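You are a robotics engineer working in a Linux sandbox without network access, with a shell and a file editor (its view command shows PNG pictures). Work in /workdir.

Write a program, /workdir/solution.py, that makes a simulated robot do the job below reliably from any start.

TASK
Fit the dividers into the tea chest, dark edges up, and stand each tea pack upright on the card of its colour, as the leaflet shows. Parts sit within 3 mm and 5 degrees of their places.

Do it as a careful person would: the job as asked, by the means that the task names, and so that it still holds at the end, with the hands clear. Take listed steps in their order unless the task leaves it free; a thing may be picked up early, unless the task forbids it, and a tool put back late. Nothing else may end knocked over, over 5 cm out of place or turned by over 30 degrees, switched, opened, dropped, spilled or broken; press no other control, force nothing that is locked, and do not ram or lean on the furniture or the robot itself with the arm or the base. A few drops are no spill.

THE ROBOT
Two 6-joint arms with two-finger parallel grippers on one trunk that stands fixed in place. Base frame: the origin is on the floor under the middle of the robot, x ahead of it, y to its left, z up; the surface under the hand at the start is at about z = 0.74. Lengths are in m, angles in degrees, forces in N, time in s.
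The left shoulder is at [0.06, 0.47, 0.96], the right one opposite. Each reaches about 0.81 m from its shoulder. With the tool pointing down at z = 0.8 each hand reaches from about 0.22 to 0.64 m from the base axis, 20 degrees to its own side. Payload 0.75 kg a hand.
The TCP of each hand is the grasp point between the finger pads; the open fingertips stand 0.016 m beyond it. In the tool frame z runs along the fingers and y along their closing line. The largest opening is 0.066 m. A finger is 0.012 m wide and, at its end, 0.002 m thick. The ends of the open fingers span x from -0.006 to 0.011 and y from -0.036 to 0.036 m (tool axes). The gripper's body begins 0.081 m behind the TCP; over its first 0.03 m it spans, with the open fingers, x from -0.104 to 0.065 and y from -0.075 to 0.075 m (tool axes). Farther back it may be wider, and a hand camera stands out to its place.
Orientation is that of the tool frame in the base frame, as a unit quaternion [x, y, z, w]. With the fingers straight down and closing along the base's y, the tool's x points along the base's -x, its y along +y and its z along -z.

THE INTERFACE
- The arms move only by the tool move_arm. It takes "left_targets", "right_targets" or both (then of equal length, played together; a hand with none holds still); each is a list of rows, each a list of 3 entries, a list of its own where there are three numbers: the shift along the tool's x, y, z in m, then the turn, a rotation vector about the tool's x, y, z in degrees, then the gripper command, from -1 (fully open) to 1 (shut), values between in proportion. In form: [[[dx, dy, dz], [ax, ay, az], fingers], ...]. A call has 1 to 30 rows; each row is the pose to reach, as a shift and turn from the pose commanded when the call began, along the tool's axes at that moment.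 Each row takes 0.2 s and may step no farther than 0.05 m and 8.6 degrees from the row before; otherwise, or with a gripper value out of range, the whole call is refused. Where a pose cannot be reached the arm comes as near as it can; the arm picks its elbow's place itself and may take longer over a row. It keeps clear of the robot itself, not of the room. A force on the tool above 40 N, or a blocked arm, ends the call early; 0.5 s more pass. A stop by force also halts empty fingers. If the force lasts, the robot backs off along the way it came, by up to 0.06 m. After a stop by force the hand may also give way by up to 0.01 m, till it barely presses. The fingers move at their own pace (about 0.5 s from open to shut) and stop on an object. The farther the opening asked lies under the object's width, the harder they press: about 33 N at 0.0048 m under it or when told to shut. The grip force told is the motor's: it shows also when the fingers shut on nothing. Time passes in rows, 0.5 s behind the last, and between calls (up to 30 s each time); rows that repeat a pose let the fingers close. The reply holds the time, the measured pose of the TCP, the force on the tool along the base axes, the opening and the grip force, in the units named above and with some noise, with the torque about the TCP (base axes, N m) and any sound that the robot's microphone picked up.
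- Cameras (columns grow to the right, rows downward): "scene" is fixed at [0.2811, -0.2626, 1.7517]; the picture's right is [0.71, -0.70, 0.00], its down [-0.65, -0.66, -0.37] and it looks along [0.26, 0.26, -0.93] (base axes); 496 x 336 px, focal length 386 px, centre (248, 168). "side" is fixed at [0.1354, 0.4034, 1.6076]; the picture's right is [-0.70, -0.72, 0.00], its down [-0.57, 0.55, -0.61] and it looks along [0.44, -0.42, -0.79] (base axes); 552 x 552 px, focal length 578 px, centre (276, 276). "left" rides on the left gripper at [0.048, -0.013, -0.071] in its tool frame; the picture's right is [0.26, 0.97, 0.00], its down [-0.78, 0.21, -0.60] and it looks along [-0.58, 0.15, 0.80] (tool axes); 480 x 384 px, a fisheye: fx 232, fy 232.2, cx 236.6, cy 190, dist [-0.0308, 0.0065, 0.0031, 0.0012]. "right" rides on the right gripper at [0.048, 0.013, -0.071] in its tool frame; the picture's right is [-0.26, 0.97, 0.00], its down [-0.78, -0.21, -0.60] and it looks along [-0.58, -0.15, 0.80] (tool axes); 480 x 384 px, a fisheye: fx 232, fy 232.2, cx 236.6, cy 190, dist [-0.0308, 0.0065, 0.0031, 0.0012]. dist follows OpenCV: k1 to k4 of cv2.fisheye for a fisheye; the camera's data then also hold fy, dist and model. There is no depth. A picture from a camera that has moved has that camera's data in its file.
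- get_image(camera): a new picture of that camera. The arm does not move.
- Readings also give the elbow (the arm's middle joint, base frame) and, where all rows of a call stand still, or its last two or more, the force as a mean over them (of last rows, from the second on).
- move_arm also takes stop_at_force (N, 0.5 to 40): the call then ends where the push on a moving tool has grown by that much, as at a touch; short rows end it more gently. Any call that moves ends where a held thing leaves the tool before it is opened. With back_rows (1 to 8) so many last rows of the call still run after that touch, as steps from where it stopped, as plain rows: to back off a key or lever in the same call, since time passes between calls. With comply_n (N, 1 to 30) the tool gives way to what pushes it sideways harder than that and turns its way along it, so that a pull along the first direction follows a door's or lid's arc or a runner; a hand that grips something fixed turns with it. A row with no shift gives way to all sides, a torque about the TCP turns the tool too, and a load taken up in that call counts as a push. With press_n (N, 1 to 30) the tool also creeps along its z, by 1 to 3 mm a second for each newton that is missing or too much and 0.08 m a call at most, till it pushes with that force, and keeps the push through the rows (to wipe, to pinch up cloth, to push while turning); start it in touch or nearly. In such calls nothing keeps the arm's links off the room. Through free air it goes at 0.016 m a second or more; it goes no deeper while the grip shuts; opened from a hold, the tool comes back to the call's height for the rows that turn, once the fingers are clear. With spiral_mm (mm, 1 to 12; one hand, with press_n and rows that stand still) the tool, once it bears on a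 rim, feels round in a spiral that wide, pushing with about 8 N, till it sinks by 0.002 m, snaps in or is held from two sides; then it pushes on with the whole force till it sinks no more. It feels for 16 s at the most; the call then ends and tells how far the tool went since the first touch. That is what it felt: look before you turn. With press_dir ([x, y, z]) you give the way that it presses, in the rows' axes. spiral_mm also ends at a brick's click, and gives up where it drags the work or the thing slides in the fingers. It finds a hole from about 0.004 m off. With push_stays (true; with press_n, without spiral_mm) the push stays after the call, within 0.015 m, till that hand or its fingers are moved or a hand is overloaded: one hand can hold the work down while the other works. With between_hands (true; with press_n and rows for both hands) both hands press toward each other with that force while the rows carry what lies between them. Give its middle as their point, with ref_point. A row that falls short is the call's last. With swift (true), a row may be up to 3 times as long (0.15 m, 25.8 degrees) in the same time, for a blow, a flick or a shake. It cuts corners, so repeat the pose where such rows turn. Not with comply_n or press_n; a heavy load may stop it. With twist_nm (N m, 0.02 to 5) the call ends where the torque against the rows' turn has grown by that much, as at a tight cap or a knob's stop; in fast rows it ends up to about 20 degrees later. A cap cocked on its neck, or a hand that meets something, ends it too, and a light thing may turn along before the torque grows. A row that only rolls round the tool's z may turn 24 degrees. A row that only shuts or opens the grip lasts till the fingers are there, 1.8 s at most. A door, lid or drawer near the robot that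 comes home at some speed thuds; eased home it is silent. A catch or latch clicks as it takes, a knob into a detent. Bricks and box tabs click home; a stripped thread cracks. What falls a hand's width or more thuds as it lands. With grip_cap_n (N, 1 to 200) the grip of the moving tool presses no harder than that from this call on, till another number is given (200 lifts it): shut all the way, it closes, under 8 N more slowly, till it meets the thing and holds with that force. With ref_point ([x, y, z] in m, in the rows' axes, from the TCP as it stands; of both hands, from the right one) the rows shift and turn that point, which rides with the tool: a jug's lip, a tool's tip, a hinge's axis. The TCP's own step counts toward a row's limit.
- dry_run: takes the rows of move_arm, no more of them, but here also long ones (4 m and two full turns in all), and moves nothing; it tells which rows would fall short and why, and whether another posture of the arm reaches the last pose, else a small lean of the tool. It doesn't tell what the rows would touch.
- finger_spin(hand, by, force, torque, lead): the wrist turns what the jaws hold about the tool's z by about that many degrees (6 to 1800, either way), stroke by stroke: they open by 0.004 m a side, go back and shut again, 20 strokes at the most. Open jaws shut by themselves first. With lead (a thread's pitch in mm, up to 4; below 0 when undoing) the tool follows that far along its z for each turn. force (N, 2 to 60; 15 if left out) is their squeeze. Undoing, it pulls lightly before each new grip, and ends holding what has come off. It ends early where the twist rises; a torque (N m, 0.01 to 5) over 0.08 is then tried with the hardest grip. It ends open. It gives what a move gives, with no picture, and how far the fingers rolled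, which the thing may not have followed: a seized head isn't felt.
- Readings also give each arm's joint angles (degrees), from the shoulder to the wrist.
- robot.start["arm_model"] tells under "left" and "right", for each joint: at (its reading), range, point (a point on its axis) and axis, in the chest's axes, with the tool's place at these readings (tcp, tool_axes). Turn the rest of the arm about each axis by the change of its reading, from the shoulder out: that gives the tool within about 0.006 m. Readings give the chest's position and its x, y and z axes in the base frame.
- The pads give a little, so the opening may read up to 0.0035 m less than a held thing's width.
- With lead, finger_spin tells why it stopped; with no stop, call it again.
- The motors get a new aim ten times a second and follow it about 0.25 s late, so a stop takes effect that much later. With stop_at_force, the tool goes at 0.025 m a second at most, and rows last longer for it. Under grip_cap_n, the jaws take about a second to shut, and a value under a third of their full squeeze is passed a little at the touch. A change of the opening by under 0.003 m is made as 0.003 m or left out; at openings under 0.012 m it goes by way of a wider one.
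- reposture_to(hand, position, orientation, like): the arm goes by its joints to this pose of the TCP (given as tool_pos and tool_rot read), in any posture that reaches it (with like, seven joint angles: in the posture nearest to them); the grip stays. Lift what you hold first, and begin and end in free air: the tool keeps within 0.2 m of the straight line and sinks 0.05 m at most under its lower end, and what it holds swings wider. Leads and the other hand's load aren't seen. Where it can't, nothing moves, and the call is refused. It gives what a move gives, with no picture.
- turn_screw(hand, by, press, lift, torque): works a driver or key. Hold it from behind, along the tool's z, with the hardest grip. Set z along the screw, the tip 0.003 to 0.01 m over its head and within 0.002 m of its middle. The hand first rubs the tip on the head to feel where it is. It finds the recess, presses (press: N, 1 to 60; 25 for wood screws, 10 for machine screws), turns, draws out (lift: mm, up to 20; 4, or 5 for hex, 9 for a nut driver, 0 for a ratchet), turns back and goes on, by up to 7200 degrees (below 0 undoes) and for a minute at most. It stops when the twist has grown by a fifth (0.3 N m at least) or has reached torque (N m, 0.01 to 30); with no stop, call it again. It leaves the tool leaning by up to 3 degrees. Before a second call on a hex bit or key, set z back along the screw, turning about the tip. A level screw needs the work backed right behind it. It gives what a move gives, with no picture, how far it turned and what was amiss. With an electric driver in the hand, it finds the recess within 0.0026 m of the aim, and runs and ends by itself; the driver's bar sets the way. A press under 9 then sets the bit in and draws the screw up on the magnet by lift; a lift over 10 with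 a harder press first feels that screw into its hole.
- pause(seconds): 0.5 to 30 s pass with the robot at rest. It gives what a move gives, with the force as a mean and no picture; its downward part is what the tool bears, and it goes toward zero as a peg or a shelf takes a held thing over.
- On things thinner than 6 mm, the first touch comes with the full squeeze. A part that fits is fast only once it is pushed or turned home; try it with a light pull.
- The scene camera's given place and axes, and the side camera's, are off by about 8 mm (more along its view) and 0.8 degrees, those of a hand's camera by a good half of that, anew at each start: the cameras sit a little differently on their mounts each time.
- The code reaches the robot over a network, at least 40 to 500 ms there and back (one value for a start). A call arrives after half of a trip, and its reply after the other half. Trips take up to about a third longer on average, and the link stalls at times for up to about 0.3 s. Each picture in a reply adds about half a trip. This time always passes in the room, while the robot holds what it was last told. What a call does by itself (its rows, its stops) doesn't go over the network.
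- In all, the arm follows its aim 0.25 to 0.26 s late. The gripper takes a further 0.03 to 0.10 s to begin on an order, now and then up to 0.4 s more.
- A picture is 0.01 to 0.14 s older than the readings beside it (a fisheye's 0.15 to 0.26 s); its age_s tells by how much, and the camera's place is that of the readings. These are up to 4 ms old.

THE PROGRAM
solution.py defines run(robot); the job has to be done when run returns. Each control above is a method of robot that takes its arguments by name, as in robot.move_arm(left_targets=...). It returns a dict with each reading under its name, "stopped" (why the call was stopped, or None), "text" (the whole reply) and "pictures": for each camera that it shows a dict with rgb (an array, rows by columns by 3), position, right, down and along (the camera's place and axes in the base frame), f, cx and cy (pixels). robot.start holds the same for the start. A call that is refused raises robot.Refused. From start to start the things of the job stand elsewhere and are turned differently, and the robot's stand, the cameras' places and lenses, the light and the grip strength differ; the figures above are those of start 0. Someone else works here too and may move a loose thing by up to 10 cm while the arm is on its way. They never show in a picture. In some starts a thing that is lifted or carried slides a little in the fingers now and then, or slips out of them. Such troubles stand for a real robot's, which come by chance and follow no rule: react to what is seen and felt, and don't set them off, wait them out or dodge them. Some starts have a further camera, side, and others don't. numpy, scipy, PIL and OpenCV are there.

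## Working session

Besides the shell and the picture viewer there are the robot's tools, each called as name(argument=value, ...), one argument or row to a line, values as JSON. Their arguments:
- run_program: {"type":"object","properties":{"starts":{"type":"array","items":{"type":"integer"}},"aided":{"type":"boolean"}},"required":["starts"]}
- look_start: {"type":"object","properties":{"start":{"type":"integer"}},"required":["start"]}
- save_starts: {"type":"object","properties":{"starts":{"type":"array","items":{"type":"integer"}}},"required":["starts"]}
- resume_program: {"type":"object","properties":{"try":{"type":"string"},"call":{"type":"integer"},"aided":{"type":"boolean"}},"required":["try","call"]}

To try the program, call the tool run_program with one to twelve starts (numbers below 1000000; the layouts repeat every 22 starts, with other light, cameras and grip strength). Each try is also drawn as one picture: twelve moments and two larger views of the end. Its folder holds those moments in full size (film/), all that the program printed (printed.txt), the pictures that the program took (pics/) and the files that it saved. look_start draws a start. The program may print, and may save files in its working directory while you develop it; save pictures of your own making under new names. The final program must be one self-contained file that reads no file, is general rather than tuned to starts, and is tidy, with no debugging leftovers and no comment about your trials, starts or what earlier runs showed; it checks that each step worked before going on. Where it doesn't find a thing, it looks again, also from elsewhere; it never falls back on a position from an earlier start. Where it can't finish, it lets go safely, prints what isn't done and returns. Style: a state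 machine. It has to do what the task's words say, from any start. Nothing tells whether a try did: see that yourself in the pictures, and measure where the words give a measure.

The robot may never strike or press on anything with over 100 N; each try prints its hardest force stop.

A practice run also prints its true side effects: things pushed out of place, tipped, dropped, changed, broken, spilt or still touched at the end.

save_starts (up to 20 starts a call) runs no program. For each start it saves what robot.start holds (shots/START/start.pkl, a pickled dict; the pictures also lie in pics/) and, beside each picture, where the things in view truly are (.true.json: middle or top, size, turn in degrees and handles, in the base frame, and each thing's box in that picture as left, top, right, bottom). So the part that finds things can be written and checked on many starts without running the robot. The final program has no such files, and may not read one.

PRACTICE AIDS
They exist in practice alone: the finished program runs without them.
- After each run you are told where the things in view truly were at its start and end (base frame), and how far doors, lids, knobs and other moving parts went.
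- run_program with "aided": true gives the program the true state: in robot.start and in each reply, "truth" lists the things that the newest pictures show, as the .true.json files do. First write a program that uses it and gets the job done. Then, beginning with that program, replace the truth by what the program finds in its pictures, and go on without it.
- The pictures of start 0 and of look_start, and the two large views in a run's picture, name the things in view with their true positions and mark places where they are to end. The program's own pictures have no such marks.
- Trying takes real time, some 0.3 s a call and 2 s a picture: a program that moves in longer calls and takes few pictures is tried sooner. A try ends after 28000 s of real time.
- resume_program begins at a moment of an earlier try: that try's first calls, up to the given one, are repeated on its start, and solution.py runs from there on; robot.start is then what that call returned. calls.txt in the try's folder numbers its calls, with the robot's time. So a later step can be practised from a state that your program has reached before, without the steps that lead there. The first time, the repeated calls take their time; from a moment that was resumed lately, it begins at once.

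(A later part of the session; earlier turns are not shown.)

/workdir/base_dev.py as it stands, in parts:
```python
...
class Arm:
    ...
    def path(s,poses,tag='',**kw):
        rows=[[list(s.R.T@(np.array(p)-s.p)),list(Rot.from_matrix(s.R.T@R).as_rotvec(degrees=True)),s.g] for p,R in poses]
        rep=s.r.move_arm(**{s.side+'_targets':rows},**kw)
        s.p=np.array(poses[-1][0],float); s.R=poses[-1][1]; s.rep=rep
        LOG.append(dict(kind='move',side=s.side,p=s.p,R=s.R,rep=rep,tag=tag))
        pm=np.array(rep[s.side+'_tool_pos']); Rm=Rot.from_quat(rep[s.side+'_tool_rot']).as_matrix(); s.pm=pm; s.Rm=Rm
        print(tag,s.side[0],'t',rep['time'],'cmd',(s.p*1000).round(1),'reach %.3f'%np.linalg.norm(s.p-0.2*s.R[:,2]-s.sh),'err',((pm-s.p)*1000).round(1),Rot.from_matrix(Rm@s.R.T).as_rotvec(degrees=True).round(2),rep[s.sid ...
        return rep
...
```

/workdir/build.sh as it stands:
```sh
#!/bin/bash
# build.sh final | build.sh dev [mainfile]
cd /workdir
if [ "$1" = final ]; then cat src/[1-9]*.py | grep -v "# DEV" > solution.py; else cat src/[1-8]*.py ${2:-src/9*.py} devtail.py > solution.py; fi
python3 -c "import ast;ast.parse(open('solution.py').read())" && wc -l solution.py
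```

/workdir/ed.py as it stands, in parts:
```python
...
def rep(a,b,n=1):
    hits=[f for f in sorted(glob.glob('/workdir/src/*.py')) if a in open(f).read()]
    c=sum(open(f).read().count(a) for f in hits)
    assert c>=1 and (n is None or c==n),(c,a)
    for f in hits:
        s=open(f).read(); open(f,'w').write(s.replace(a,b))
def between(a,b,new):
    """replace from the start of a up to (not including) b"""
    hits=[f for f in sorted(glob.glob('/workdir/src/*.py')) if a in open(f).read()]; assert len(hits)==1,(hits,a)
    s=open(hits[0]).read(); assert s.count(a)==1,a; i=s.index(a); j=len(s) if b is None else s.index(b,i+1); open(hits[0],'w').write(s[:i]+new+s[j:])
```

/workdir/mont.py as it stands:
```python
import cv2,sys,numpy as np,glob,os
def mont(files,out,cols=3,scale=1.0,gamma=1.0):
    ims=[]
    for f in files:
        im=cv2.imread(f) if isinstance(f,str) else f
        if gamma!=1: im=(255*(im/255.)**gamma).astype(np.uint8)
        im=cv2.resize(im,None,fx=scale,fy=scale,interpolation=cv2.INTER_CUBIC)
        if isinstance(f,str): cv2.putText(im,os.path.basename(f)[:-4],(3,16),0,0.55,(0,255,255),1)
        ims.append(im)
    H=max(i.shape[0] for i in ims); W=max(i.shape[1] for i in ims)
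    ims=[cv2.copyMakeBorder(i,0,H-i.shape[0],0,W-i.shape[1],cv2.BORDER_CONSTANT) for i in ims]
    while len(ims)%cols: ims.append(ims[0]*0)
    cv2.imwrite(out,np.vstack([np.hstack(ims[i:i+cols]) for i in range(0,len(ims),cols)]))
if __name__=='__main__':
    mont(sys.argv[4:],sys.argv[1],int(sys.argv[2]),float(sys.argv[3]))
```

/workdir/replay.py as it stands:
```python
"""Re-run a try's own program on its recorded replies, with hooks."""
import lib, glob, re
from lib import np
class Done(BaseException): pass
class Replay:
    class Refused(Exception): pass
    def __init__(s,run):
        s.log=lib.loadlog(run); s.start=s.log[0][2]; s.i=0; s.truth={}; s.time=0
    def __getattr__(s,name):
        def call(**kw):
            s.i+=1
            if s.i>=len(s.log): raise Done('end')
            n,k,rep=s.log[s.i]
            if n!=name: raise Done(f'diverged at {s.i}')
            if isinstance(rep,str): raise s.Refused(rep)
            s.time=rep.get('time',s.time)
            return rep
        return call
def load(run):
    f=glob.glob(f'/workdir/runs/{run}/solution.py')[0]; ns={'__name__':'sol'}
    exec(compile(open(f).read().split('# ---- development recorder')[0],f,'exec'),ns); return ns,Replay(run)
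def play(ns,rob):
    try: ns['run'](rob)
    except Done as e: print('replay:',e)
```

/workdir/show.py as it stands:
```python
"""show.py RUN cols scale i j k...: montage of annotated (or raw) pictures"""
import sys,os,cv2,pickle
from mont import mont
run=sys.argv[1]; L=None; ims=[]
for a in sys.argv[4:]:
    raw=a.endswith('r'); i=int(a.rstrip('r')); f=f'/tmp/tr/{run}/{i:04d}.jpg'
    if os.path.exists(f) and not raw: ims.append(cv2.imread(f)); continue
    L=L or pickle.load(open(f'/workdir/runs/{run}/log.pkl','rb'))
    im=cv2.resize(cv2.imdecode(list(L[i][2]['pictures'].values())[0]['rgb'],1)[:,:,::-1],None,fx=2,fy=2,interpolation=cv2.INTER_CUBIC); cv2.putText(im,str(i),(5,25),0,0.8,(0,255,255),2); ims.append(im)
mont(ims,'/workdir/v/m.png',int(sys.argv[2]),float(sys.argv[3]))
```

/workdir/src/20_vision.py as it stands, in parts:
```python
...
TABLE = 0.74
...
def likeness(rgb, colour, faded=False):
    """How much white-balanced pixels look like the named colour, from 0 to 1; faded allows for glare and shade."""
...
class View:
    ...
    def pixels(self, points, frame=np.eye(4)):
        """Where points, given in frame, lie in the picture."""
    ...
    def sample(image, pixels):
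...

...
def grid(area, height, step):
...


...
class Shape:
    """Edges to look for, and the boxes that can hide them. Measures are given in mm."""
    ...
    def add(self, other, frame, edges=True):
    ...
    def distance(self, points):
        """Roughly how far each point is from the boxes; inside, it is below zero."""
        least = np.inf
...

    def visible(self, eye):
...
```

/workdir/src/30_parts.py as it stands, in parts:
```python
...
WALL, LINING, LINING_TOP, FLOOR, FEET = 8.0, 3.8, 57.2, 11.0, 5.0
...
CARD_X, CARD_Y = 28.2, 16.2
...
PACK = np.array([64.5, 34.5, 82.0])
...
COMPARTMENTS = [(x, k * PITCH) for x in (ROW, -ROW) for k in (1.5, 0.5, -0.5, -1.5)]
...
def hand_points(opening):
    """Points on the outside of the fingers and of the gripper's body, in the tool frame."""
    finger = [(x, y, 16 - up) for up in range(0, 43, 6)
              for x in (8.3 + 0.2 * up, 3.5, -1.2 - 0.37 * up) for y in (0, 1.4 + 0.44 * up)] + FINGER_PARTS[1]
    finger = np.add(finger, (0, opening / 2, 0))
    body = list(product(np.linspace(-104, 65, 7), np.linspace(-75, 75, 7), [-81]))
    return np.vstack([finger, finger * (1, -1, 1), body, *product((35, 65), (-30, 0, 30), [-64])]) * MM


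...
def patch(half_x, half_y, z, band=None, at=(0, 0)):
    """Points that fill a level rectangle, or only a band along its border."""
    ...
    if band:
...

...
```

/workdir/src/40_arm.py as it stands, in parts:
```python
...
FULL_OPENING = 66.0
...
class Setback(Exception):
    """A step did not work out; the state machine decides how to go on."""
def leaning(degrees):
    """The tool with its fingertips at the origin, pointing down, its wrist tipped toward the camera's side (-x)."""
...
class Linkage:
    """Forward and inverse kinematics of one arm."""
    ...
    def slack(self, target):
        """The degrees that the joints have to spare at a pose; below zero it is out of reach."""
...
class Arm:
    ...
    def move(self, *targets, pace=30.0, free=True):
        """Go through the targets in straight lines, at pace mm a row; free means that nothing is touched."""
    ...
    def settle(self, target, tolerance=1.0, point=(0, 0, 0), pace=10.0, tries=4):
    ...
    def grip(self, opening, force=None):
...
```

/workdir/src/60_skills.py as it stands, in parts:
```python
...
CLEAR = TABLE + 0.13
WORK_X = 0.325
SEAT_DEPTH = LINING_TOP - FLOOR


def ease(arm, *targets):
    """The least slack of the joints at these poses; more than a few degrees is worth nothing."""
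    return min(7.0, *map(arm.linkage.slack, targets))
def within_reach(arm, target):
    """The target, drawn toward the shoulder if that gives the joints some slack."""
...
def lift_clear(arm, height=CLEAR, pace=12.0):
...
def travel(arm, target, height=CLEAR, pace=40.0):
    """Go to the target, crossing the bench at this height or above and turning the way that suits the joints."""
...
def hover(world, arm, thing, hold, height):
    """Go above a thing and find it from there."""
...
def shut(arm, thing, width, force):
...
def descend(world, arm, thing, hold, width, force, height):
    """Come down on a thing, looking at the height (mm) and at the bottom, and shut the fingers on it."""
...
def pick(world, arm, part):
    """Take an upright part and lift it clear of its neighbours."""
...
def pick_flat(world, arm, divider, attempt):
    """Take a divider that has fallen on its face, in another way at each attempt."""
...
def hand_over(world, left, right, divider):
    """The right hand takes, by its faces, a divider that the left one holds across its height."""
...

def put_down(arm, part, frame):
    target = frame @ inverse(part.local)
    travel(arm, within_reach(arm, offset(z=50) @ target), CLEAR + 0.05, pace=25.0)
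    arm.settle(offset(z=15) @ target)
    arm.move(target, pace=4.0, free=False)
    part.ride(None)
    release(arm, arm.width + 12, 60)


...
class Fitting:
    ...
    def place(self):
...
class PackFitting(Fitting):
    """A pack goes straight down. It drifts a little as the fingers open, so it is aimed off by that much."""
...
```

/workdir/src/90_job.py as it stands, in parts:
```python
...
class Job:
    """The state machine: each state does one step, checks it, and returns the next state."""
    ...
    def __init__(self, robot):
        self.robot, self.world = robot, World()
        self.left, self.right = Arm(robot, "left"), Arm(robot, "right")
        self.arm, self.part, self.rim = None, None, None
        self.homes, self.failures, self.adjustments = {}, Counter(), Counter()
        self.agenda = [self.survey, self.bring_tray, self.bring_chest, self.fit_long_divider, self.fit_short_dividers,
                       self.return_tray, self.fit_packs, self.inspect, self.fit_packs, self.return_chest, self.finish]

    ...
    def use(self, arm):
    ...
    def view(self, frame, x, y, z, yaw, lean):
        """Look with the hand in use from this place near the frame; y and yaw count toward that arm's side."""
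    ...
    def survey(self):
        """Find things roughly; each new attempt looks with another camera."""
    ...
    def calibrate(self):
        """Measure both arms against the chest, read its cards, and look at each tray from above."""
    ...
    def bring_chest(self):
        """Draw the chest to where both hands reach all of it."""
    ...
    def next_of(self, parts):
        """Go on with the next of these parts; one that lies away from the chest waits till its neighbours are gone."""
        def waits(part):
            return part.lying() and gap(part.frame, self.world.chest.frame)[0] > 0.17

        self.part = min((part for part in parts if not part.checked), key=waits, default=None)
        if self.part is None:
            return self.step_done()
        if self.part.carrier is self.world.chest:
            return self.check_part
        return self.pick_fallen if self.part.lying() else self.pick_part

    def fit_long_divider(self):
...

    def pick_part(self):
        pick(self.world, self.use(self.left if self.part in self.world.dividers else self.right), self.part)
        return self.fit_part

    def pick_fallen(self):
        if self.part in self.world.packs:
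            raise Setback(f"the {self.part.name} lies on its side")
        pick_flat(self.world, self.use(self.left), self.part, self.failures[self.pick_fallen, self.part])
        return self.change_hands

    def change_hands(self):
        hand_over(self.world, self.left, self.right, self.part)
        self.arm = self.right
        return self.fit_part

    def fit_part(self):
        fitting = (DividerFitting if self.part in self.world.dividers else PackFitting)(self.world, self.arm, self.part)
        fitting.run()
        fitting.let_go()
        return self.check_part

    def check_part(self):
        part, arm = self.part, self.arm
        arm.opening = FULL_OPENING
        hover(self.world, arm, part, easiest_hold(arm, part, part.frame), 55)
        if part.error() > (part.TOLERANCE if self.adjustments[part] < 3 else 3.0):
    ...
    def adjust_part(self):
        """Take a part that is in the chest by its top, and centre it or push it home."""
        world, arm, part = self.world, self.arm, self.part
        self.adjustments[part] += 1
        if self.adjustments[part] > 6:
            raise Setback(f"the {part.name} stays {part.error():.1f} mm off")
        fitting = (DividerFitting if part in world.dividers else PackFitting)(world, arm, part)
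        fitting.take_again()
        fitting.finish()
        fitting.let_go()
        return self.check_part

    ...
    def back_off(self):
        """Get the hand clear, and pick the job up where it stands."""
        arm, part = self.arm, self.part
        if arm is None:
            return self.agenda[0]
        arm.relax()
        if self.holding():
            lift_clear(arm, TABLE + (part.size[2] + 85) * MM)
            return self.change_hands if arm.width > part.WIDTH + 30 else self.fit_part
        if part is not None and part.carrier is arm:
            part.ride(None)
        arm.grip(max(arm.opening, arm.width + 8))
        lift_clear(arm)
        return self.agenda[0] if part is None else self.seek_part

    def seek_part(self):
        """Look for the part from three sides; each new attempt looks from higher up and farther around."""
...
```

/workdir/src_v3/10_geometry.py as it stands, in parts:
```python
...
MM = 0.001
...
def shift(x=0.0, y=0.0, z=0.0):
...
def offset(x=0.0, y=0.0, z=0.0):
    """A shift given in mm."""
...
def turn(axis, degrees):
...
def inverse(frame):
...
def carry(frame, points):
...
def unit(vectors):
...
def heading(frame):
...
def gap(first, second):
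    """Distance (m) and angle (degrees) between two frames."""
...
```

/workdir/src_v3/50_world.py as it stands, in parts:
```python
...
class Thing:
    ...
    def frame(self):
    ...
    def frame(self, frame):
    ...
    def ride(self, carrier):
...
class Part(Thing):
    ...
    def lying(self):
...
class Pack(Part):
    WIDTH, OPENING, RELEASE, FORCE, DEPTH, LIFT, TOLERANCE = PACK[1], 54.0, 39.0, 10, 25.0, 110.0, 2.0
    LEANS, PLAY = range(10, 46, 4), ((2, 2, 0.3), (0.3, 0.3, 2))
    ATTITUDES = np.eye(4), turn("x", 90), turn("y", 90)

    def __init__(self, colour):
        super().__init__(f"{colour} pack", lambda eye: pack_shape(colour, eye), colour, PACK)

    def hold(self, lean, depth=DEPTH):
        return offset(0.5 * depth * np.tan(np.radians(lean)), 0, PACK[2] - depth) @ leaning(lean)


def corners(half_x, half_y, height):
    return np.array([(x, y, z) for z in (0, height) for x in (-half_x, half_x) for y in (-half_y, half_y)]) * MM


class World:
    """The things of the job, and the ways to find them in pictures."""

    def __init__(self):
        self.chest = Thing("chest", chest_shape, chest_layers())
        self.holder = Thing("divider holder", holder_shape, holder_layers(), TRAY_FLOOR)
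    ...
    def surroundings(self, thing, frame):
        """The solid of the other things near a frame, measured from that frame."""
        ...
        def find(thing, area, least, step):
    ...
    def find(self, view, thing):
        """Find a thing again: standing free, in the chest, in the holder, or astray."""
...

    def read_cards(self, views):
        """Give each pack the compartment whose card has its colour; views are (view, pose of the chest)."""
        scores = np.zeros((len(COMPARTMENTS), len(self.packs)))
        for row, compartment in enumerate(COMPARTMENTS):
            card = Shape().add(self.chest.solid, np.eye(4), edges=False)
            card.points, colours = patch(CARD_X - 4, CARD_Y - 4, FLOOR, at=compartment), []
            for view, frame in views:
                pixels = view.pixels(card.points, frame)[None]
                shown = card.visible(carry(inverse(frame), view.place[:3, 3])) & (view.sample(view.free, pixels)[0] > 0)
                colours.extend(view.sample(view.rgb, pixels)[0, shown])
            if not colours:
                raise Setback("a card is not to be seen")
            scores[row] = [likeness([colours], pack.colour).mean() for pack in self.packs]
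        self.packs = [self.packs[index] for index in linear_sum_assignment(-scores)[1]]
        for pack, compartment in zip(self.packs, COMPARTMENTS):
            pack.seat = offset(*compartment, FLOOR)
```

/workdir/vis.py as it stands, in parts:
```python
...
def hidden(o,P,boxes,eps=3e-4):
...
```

View /workdir/v/m.png

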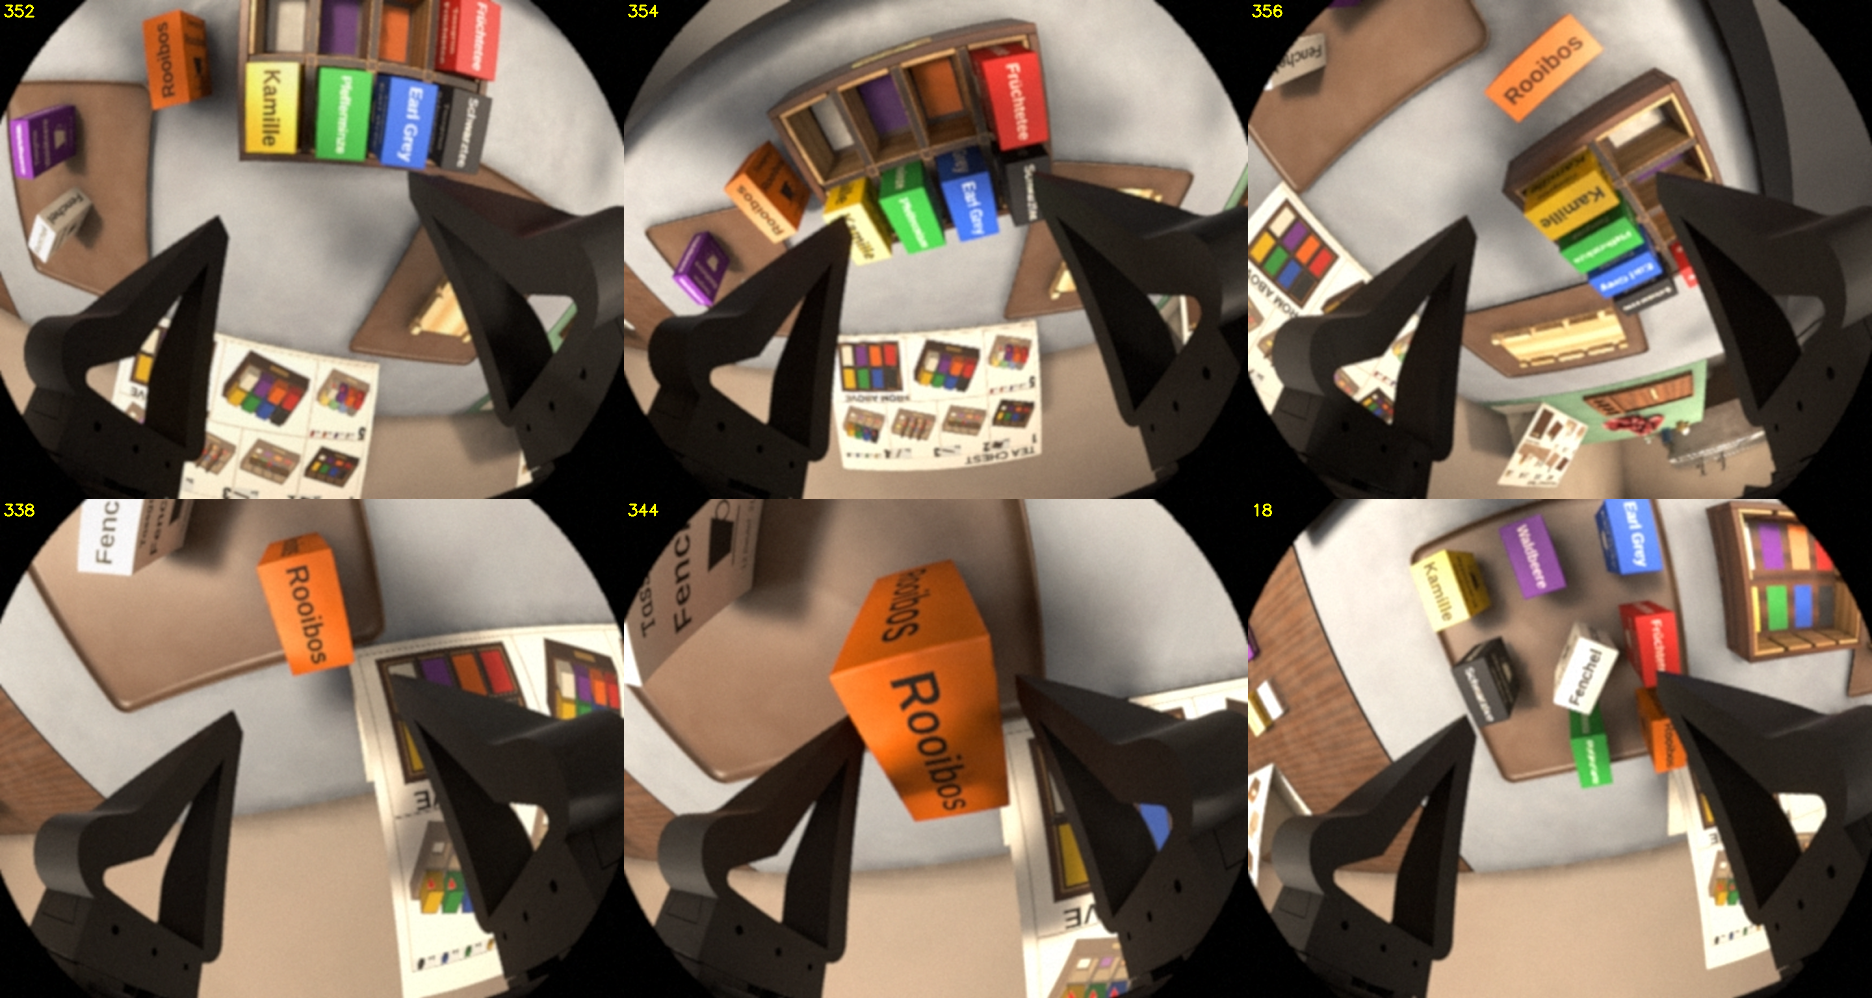

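```bash
cd /workdir && cat > t_z.py <<'E'
import replay,lib
from lib import *
ns,rob=replay.load('027_start46'); ns['print']=lambda *a:None; ims=[]; W=[]
f=ns['Arm'].look; g=ns['World'].seek
def seek(w,views,part,r):
    g(w,views,part,r)
    if not W:
        W.append(part)
        for v in views: show(v)
def show(v):
    p=W[0]
    for z,s in((0,-1),(82,1)):
        e=unit(carry(inverse(p.frame@offset(z=z)),v.place[:3,3]))[2]*s
        px=v.pixels(grid((-45,45,-30,30),z,0.4)*MM,p.frame)
        if e>0.15 and v.sample(v.free,px).mean()>.8:
            im=np.ascontiguousarray(np.clip(v.sample(v.rgb,px)[:,:,::-1]*1.3,0,255).astype(np.uint8)); cv2.putText(im,f'{rob.i} z{z} {e:.2f}',(2,12),0,.45,(255,0,0)); ims.append(im)
def look(a):
    v=f(a)
    if W: show(v)
    return v
ns['Arm'].look=look; ns['World'].seek=seek
replay.play(ns,rob); print(len(ims)); mont(ims[:12],'v/m.png',12,1)
L=Linkage(rob.start,'right'); print(L.limits.T)
for x,y in((.33,-.18),(.45,-.15),(.55,-.3),(.53,0),(.3,-.35)):
    print(x,y,[max([l for l in range(0,91,5) if max(L.slack(shift(x,y,.78)@turn('z',az)@turn('y',l)@turn('z',s)@leaning(0)) for s in(0,180))>3]+[-1]) for az in range(0,360,30)])
E
python3 t_z.py
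```

```text
16
[[-175. -104.    2. -175.   11. -175.]
 [ 175.   70.  155.  175.  126.  175.]]
0.33 -0.18 [65, 55, 55, 65, 85, 90, 90, 50, 90, 90, 90, 85]
0.45 -0.15 [25, 20, 25, 35, 60, 90, 90, 55, 90, 90, 80, 45]
0.55 -0.3 [20, 20, 25, 45, 75, 90, 90, 90, 90, 85, 50, 25]
0.53 0 [-1, -1, -1, -1, -1, -1, 70, 90, 90, 70, -1, -1]
0.3 -0.35 [85, 80, 90, 90, 90, 90, 85, 10, 90, 90, 90, 90]
```

View /workdir/v/m.png

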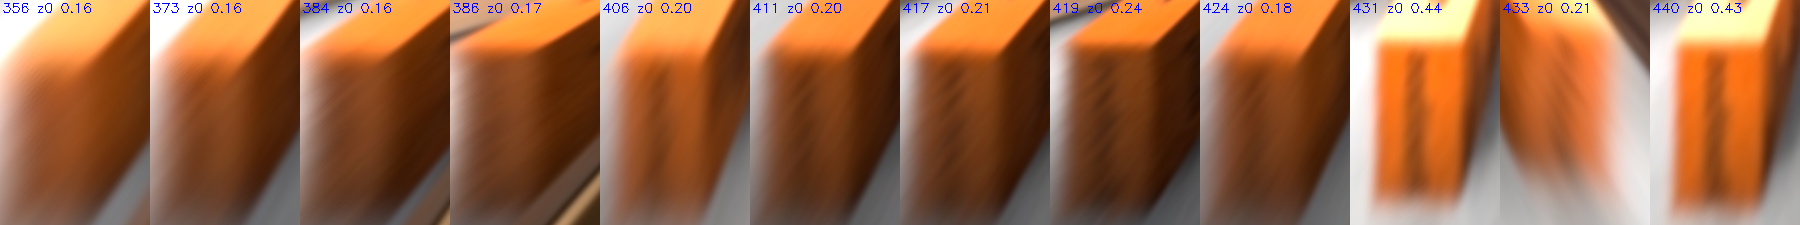

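```bash
cd /workdir && cat > tail_faces.py <<'E'


def topple(job, pack, x, y, yaw, axis, angle):
    arm = job.use(job.right); job.part = pack
    pick(job.world, arm, pack)
    put = shift(x, y, TABLE + 0.058) @ turn("z", yaw) @ turn(axis, angle) @ inverse(pack.middle) @ inverse(pack.local)
    travel(arm, put, 0.93)
    pack.ride(None)
    arm.grip(FULL_OPENING); arm.move(arm.frame @ offset(z=-50), pace=10.0); lift_clear(arm)


def run(robot):
    job = Job(robot)
    job.survey(); job.calibrate(); job.bring_chest()
    w = job.world
    for k, args in (1, (0.27, -0.32, 0, "y", -50)), (2, (0.5, -0.06, 20, "x", 35)):
        p = w.packs[k]
        try:
            topple(job, p, *args)
            job.seek_part()
            print(p.frame.round(3))
            spot = shift(*(p.frame @ p.middle)[:2, 3], TABLE)
            for place in ((110, 0, 90, 0, -30), (-70, 0, 90, 0, 25), (0, 70, 90, 90, 25), (0, -70, 90, -70, 15)):
                with suppress(Setback):
                    job.view(spot, *place); print(len(REC.log) - 1)
        except Setback as e:
            print(e)
E
cat src/90_job.py tail_faces.py > /tmp/e.py; ./build.sh dev /tmp/e.py
```

```text
1713 solution.py
```

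run_program(
  starts=[52],
  aided=true,
)

```text
start 52: the program ran to its end; ended at 155 s after 85 calls; force stops 0; side effects: none; picture: runs/028_start52/film.png
truly, at the start (base frame, m): long divider middle [0.613, 0.272, 0.773], turned -93.0 degrees; short divider middle [0.433, 0.28, 0.773], turned -93.0 degrees; short divider middle [0.493, 0.278, 0.773], turned -93.0 degrees; short divider middle [0.553, 0.275, 0.773], turned -93.0 degrees; black tea pack middle [0.525, -0.371, 0.785], turned -91.0 degrees; blue tea pack middle [0.428, -0.204, 0.785], turned -95.0 degrees; green tea pack middle [0.63, -0.293, 0.785], turned -95.0 degrees; yellow tea pack middle [0.423, -0.368, 0.785], turned -92.0 degrees; red tea pack middle [0.53, -0.207, 0.785], turned -94.0 degrees; orange tea pack middle [0.632, -0.211, 0.785], turned -93.0 degrees; purple tea pack middle [0.426, -0.286, 0.785], turned -90.0 degrees; white tea pack middle [0.528, -0.289, 0.785], turned -89.0 degrees; tea chest middle [0.493, 0.007, 0.77], turned -92.0 degrees; divider holder middle [0.523, 0.276, 0.753], turned -93.0 degrees; divider tray middle [0.543, 0.275, 0.746], turned -93.0 degrees; tea tray middle [0.528, -0.289, 0.746], turned -92.0 degrees
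truly, at the end (base frame, m): long divider middle [0.613, 0.272, 0.773], turned -93.0 degrees; short divider middle [0.433, 0.28, 0.773], turned -93.0 degrees; short divider middle [0.493, 0.278, 0.773], turned -93.0 degrees; short divider middle [0.553, 0.275, 0.773], turned -93.0 degrees; black tea pack middle [0.525, -0.371, 0.785], turned -91.0 degrees; blue tea pack middle [0.427, -0.204, 0.785], turned -95.0 degrees; green tea pack middle [0.516, -0.077, 0.757], turned 107.0 degrees; yellow tea pack middle [0.423, -0.368, 0.785], turned -92.0 degrees; red tea pack middle [0.53, -0.207, 0.785], turned -94.0 degrees; orange tea pack middle [0.632, -0.211, 0.785], turned -93.0 degrees; purple tea pack middle [0.426, -0.286, 0.785], turned -90.0 degrees; white tea pack middle [0.528, -0.289, 0.785], turned -89.0 degrees; tea chest middle [0.33, -0.018, 0.77], turned -85.0 degrees; tea tray middle [0.528, -0.289, 0.746], turned -92.0 degrees; tea chest leaflet middle [0.818, 0.004, 0.873], turned -92.0 degrees; divider holder middle [0.523, 0.276, 0.753], turned -93.0 degrees
the right arm does not reach [ 0.25 -0.32  0.93]
[[ 0.96  -0.003  0.279  0.502]
 [ 0.279  0.003 -0.96  -0.04 ]
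 [ 0.002  1.     0.004  0.756]
 [ 0.     0.     0.     1.   ]]
79
81
83
85
```

```bash
cd /workdir && python3 show.py 028_start52 4 0.5 79r 81r 83r 85r; python3 - <<'E'
import pickle
L=pickle.load(open('/workdir/runs/028_start52/log.pkl','rb'))
print([t for t in L[83][2]['truth'] if 'green' in t['name']])
E
```

```text
[{'name': 'green tea pack', 'centre': [0.516, -0.077, 0.757], 'size': [0.035, 0.065, 0.082], 'yaw': 107.0, 'tilt': 90, 'foot_top_z': [0.74, 0.775]}]
```

View /workdir/v/m.png

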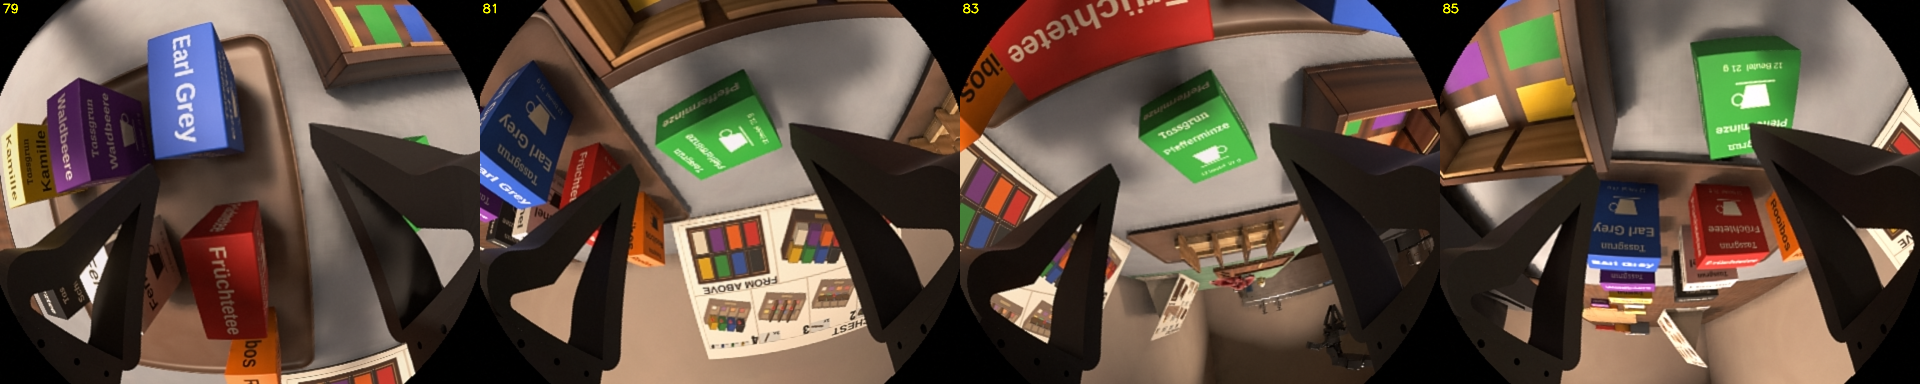

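```bash
cd /workdir && rm -rf src_v3 && cp -r src src_v3 && python3 - <<'E'
from ed import rep,between
rep("np.linspace(-75, 75, 7), [-81]))","np.linspace(-75, 75, 7), (-81, -120, -160, -200)))")
rep('''        return offset(0.5 * depth * np.tan(np.radians(lean)), 0, PACK[2] - depth) @ leaning(lean)
''','''        return offset(0.5 * depth * np.tan(np.radians(lean)), 0, PACK[2] - depth) @ leaning(lean)

    def upper_face(self):
        """While it lies: the frame of its upper face, with x toward the pack's top, and that face's width."""
        beds = (self.middle @ turn("z", angle) @ turn("y", -90) for angle in range(0, 360, 90))
        bed = max(beds, key=lambda bed: (self.frame @ bed)[2, 2])
        _, width, height = PACK @ abs(bed[:3, :3])
        return bed @ offset(z=height / 2), width

    def swap_ends(self):
        self.local = self.local @ offset(z=PACK[2]) @ turn("x", 180)
''')
between('''    def read_cards(self, views):''',None,'''    def colours(self, view, solid, frame, points):
        """The colours of those points of a frame that neither the solid nor the fingers hide."""
        shape = Shape().add(solid, np.eye(4), edges=False)
        shape.points, pixels = points, view.pixels(points, frame)[None]
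        shown = shape.visible(carry(inverse(frame), view.place[:3, 3])) & (view.sample(view.free, pixels)[0] > 0)
        return view.sample(view.rgb, pixels)[0, shown]

    def lettering(self, view, pack):
        """How much the middle of a pack's top differs from its sides, or None if it is hidden."""
        solid = self.surroundings(pack, pack.frame).add(pack.solid, np.eye(4))
        bands = [self.colours(view, solid, pack.frame, patch(22, 2, PACK[2], at=(0, y))) for y in (0, -10, 10)]
        if min(map(len, bands)) < 15:
            return None
        middle, *sides = (band.mean(0) for band in bands)
        return np.linalg.norm(middle - np.mean(sides, 0)) / np.linalg.norm(middle + 10)

    def read_cards(self, views):
        """Give each pack the compartment whose card has its colour; views are (view, pose of the chest)."""
        scores = []
        for compartment in COMPARTMENTS:
            card = patch(CARD_X - 4, CARD_Y - 4, FLOOR, at=compartment)
            colours = np.vstack([self.colours(view, self.chest.solid, frame, card) for view, frame in views])
            if not len(colours):
                raise Setback("a card is not to be seen")
            scores.append([likeness([colours], pack.colour).mean() for pack in self.packs])
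        self.packs = [self.packs[index] for index in linear_sum_assignment(scores, maximize=True)[1]]
        for pack, compartment in zip(self.packs, COMPARTMENTS):
            pack.seat = offset(*compartment, FLOOR)
''')
rep('''def put_down(arm, part, frame):''','''def find_top(world, arm, pack):
    """Tell the ends of a lying pack apart, the nearer one first: only its top bears lettering."""
    if carry(inverse(pack.frame), arm.linkage.shoulder)[2] < 0:
        pack.swap_ends()
    for _ in range(2):
        face = pack.frame @ pack.upper_face()[0]
        place = shift(*face[:2, 3], max(CLEAR - 0.02, face[2, 3] + 0.03)) @ turn("z", heading(face) + 180)
        travel(arm, within_reach(arm, max((place @ offset(2 * lean - 120) @ leaning(lean) for lean in (20, 5, -10)),
                                          key=lambda tool: ease(arm, tool))), CLEAR + 0.05)
        view = arm.look()
        world.find(view, pack)
        lettering = world.lettering(view, pack)
        print("lettering", pack.name, lettering)  # DEV
        if lettering is None or lettering < 0.09:
            pack.swap_ends()
        if lettering is not None:
            return
    raise Setback(f"the ends of the {pack.name} are hidden")


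def pick_toppled(world, arm, pack, attempt):
    """Take a lying pack with the wrist tipped toward its top, in another way at each attempt."""
    def hold(grip, x=15, y=0, z=-22, roll=0):
        (lean, spin), side = grip
        pivot = offset(0, side * FULL_OPENING / 2)
        rolled = offset(x, side * y, z) @ pivot @ turn("x", -side * roll) @ inverse(pivot)
        return face @ rolled @ turn("y", lean) @ turn("z", spin) @ leaning(0)

    def merit(grip):
        tools = [pack.frame @ hold(grip, *step) for step in path]
        room = min(8.0, *(world.room(pack, tool, arm.opening) for tool in tools))
        return ease(arm, *tools, offset(z=120) @ tools[-1]) + 2 * room + grip[0][0] / 20

    arm.opening = FULL_OPENING
    find_top(world, arm, pack)
    face, width = pack.upper_face()
    tight = width > pack.OPENING
    arm.opening, path = (FULL_OPENING, STRADDLE) if tight else (pack.OPENING, [()])
    grip = sorted(product(pack.TIPPED, (-1, 1)), key=merit, reverse=True)[attempt]
    print("grip", grip, merit(grip))  # DEV
    hover(world, arm, pack, hold(grip), 75)
    if tight:
        arm.settle(pack.frame @ hold(grip, *path[0]), 1.5)
        world.find(arm.look(), pack)
        arm.move(*(pack.frame @ hold(grip, *step) for step in path), pace=3.0, free=False)
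        shut(arm, pack, width, pack.FORCE)
        pack.frame = arm.frame @ inverse(hold(grip))
    else:
        descend(world, arm, pack, hold(grip), width, pack.FORCE, 35)
    pack.origin = pack.frame
    pack.ride(arm)
    lift_clear(arm, CLEAR + 0.05)


def stand_up(world, arm, pack):
    """Stand a pack that is held sideways on a free spot."""
    def free(spot):
        return ease(arm, spot @ pack.hold(22)) > 5 and np.min(world.surroundings(pack, spot).distance(patch(50, 50, 5))) > 0

    def merit(frame):
        tool = frame @ inverse(pack.local)
        return ease(arm, tool, offset(z=120) @ tool) + min(20.0, world.room(pack, tool, FULL_OPENING)) - gap(tool, arm.frame)[1] / 45

    world.find(arm.look(), pack)
    spots = filter(free, (shift(*point) for point in grid(STANDING_ROOM, pack.level, 0.04).reshape(-1, 3)))
    frame = max((spot @ turn("z", yaw) for spot in spots for yaw in range(0, 360, 30)), key=merit)
    print("stand", frame[:3, 3].round(2), heading(frame), merit(frame))  # DEV
    put_down(arm, pack, frame)
    pack.astray = False


def put_down(arm, part, frame):''')
rep('''SEAT_DEPTH = LINING_TOP - FLOOR
''','''SEAT_DEPTH = LINING_TOP - FLOOR
STANDING_ROOM = (0.24, 0.62, -0.46, -0.02)
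# The way (x, y, z, roll) round a pack that fills the whole opening: one finger goes down first and shoves it along.
STRADDLE = ((-3, 5, 12, 12), (-3, 5, -8, 12), (-3, -2, -8, 12), (-3, -9, -8, 0), (15, -10, -22, 0))
''')
rep('''    ATTITUDES = np.eye(4), turn("x", 90), turn("y", 90)
''','''    ATTITUDES = np.eye(4), turn("x", 90), turn("y", 90)
    TIPPED = (20, 0), (30, 0), (40, 0), (40, 180), (50, 180)
''')
between('''    def pick_part(self):''','''    def fit_part(self):''','''    def pick_part(self):
        self.sequel = self.fit_part
        pick(self.world, self.use(self.left if self.part in self.world.dividers else self.right), self.part)
        return self.sequel

    def pick_fallen_divider(self):
        self.sequel = self.change_hands
        pick_flat(self.world, self.use(self.left), self.part, self.failures[self.pick_fallen_divider, self.part])
        return self.sequel

    def change_hands(self):
        hand_over(self.world, self.left, self.right, self.part)
        self.arm, self.sequel = self.right, self.fit_part
        return self.sequel

    def pick_fallen_pack(self):
        self.sequel = self.stand_pack_up
        pick_toppled(self.world, self.use(self.right), self.part, self.failures[self.pick_fallen_pack, self.part])
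        return self.sequel

    def stand_pack_up(self):
        stand_up(self.world, self.arm, self.part)
        return self.pick_part

''')
rep('''        return self.pick_fallen if self.part.lying() else self.pick_part
''','''        if self.part.lying():
            return self.pick_fallen_divider if self.part in self.world.dividers else self.pick_fallen_pack
        return self.pick_part
''')
rep("            return self.change_hands if arm.width > part.WIDTH + 30 else self.fit_part\n","            return self.sequel\n")
rep("        self.arm, self.part, self.rim = None, None, None\n","        self.arm, self.part, self.sequel, self.rim = None, None, None, None\n")
rep('''        self.adjustments[part] += 1
''','''        self.adjustments[part] += 1
        self.sequel = self.fit_part
''')
E
cat > tail_topple.py <<'E'


def run(robot):
    job = Job(robot); w = job.world
    rng = np.random.default_rng(int(abs(robot.start["right_tool_pos"][0]) * 1e4))
    job.agenda = [job.survey, job.calibrate, job.bring_chest, job.fit_packs, job.finish]
    real = PackFitting.run; done = set()

    def fake(F):
        pack, arm = F.part, F.arm
        if len(done) >= 2 and all(p.checked for p in done):
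            raise KeyboardInterrupt
        if pack in done or len(done) >= 2:
            return real(F)
        done.add(pack)
        axis, angle = ("y", 55) if len(done) == 1 else ("x", 35)
        for _ in range(3000):
            spot = shift(rng.uniform(0.27, 0.6), rng.uniform(-0.4, -0.05), TABLE + 0.062) @ turn("z", rng.uniform(-180, 180))
            put = spot @ turn(axis, angle * rng.choice([-1, 1])) @ inverse(pack.middle) @ inverse(pack.local)
            if ease(arm, put, offset(z=120) @ put, put @ offset(z=-50)) > 4 and w.room(pack, put, 66) > 12 and np.min(w.surroundings(pack, spot).distance(patch(55, 55, -35))) > 0:
                break
        travel(arm, put, 0.93)
        pack.ride(None)
        arm.grip(FULL_OPENING); arm.move(arm.frame @ offset(z=-50), pace=10.0)
        raise Setback("toppled " + axis)
    PackFitting.run = fake
    job.next_of = lambda parts, f=job.next_of: f([p for p in parts if not p.checked][:1])
    Pack.TOLERANCE = 9
    try:
        job.run()
    except KeyboardInterrupt:
        print("both recovered", [(t["name"], t["tilt"]) for t in robot.get_image(camera="scene")["truth"] if t["name"].split()[0] in [p.colour for p in done]])
E
cat src/90_job.py tail_topple.py > /tmp/e.py; ./build.sh dev /tmp/e.py
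```

```text
1827 solution.py
```

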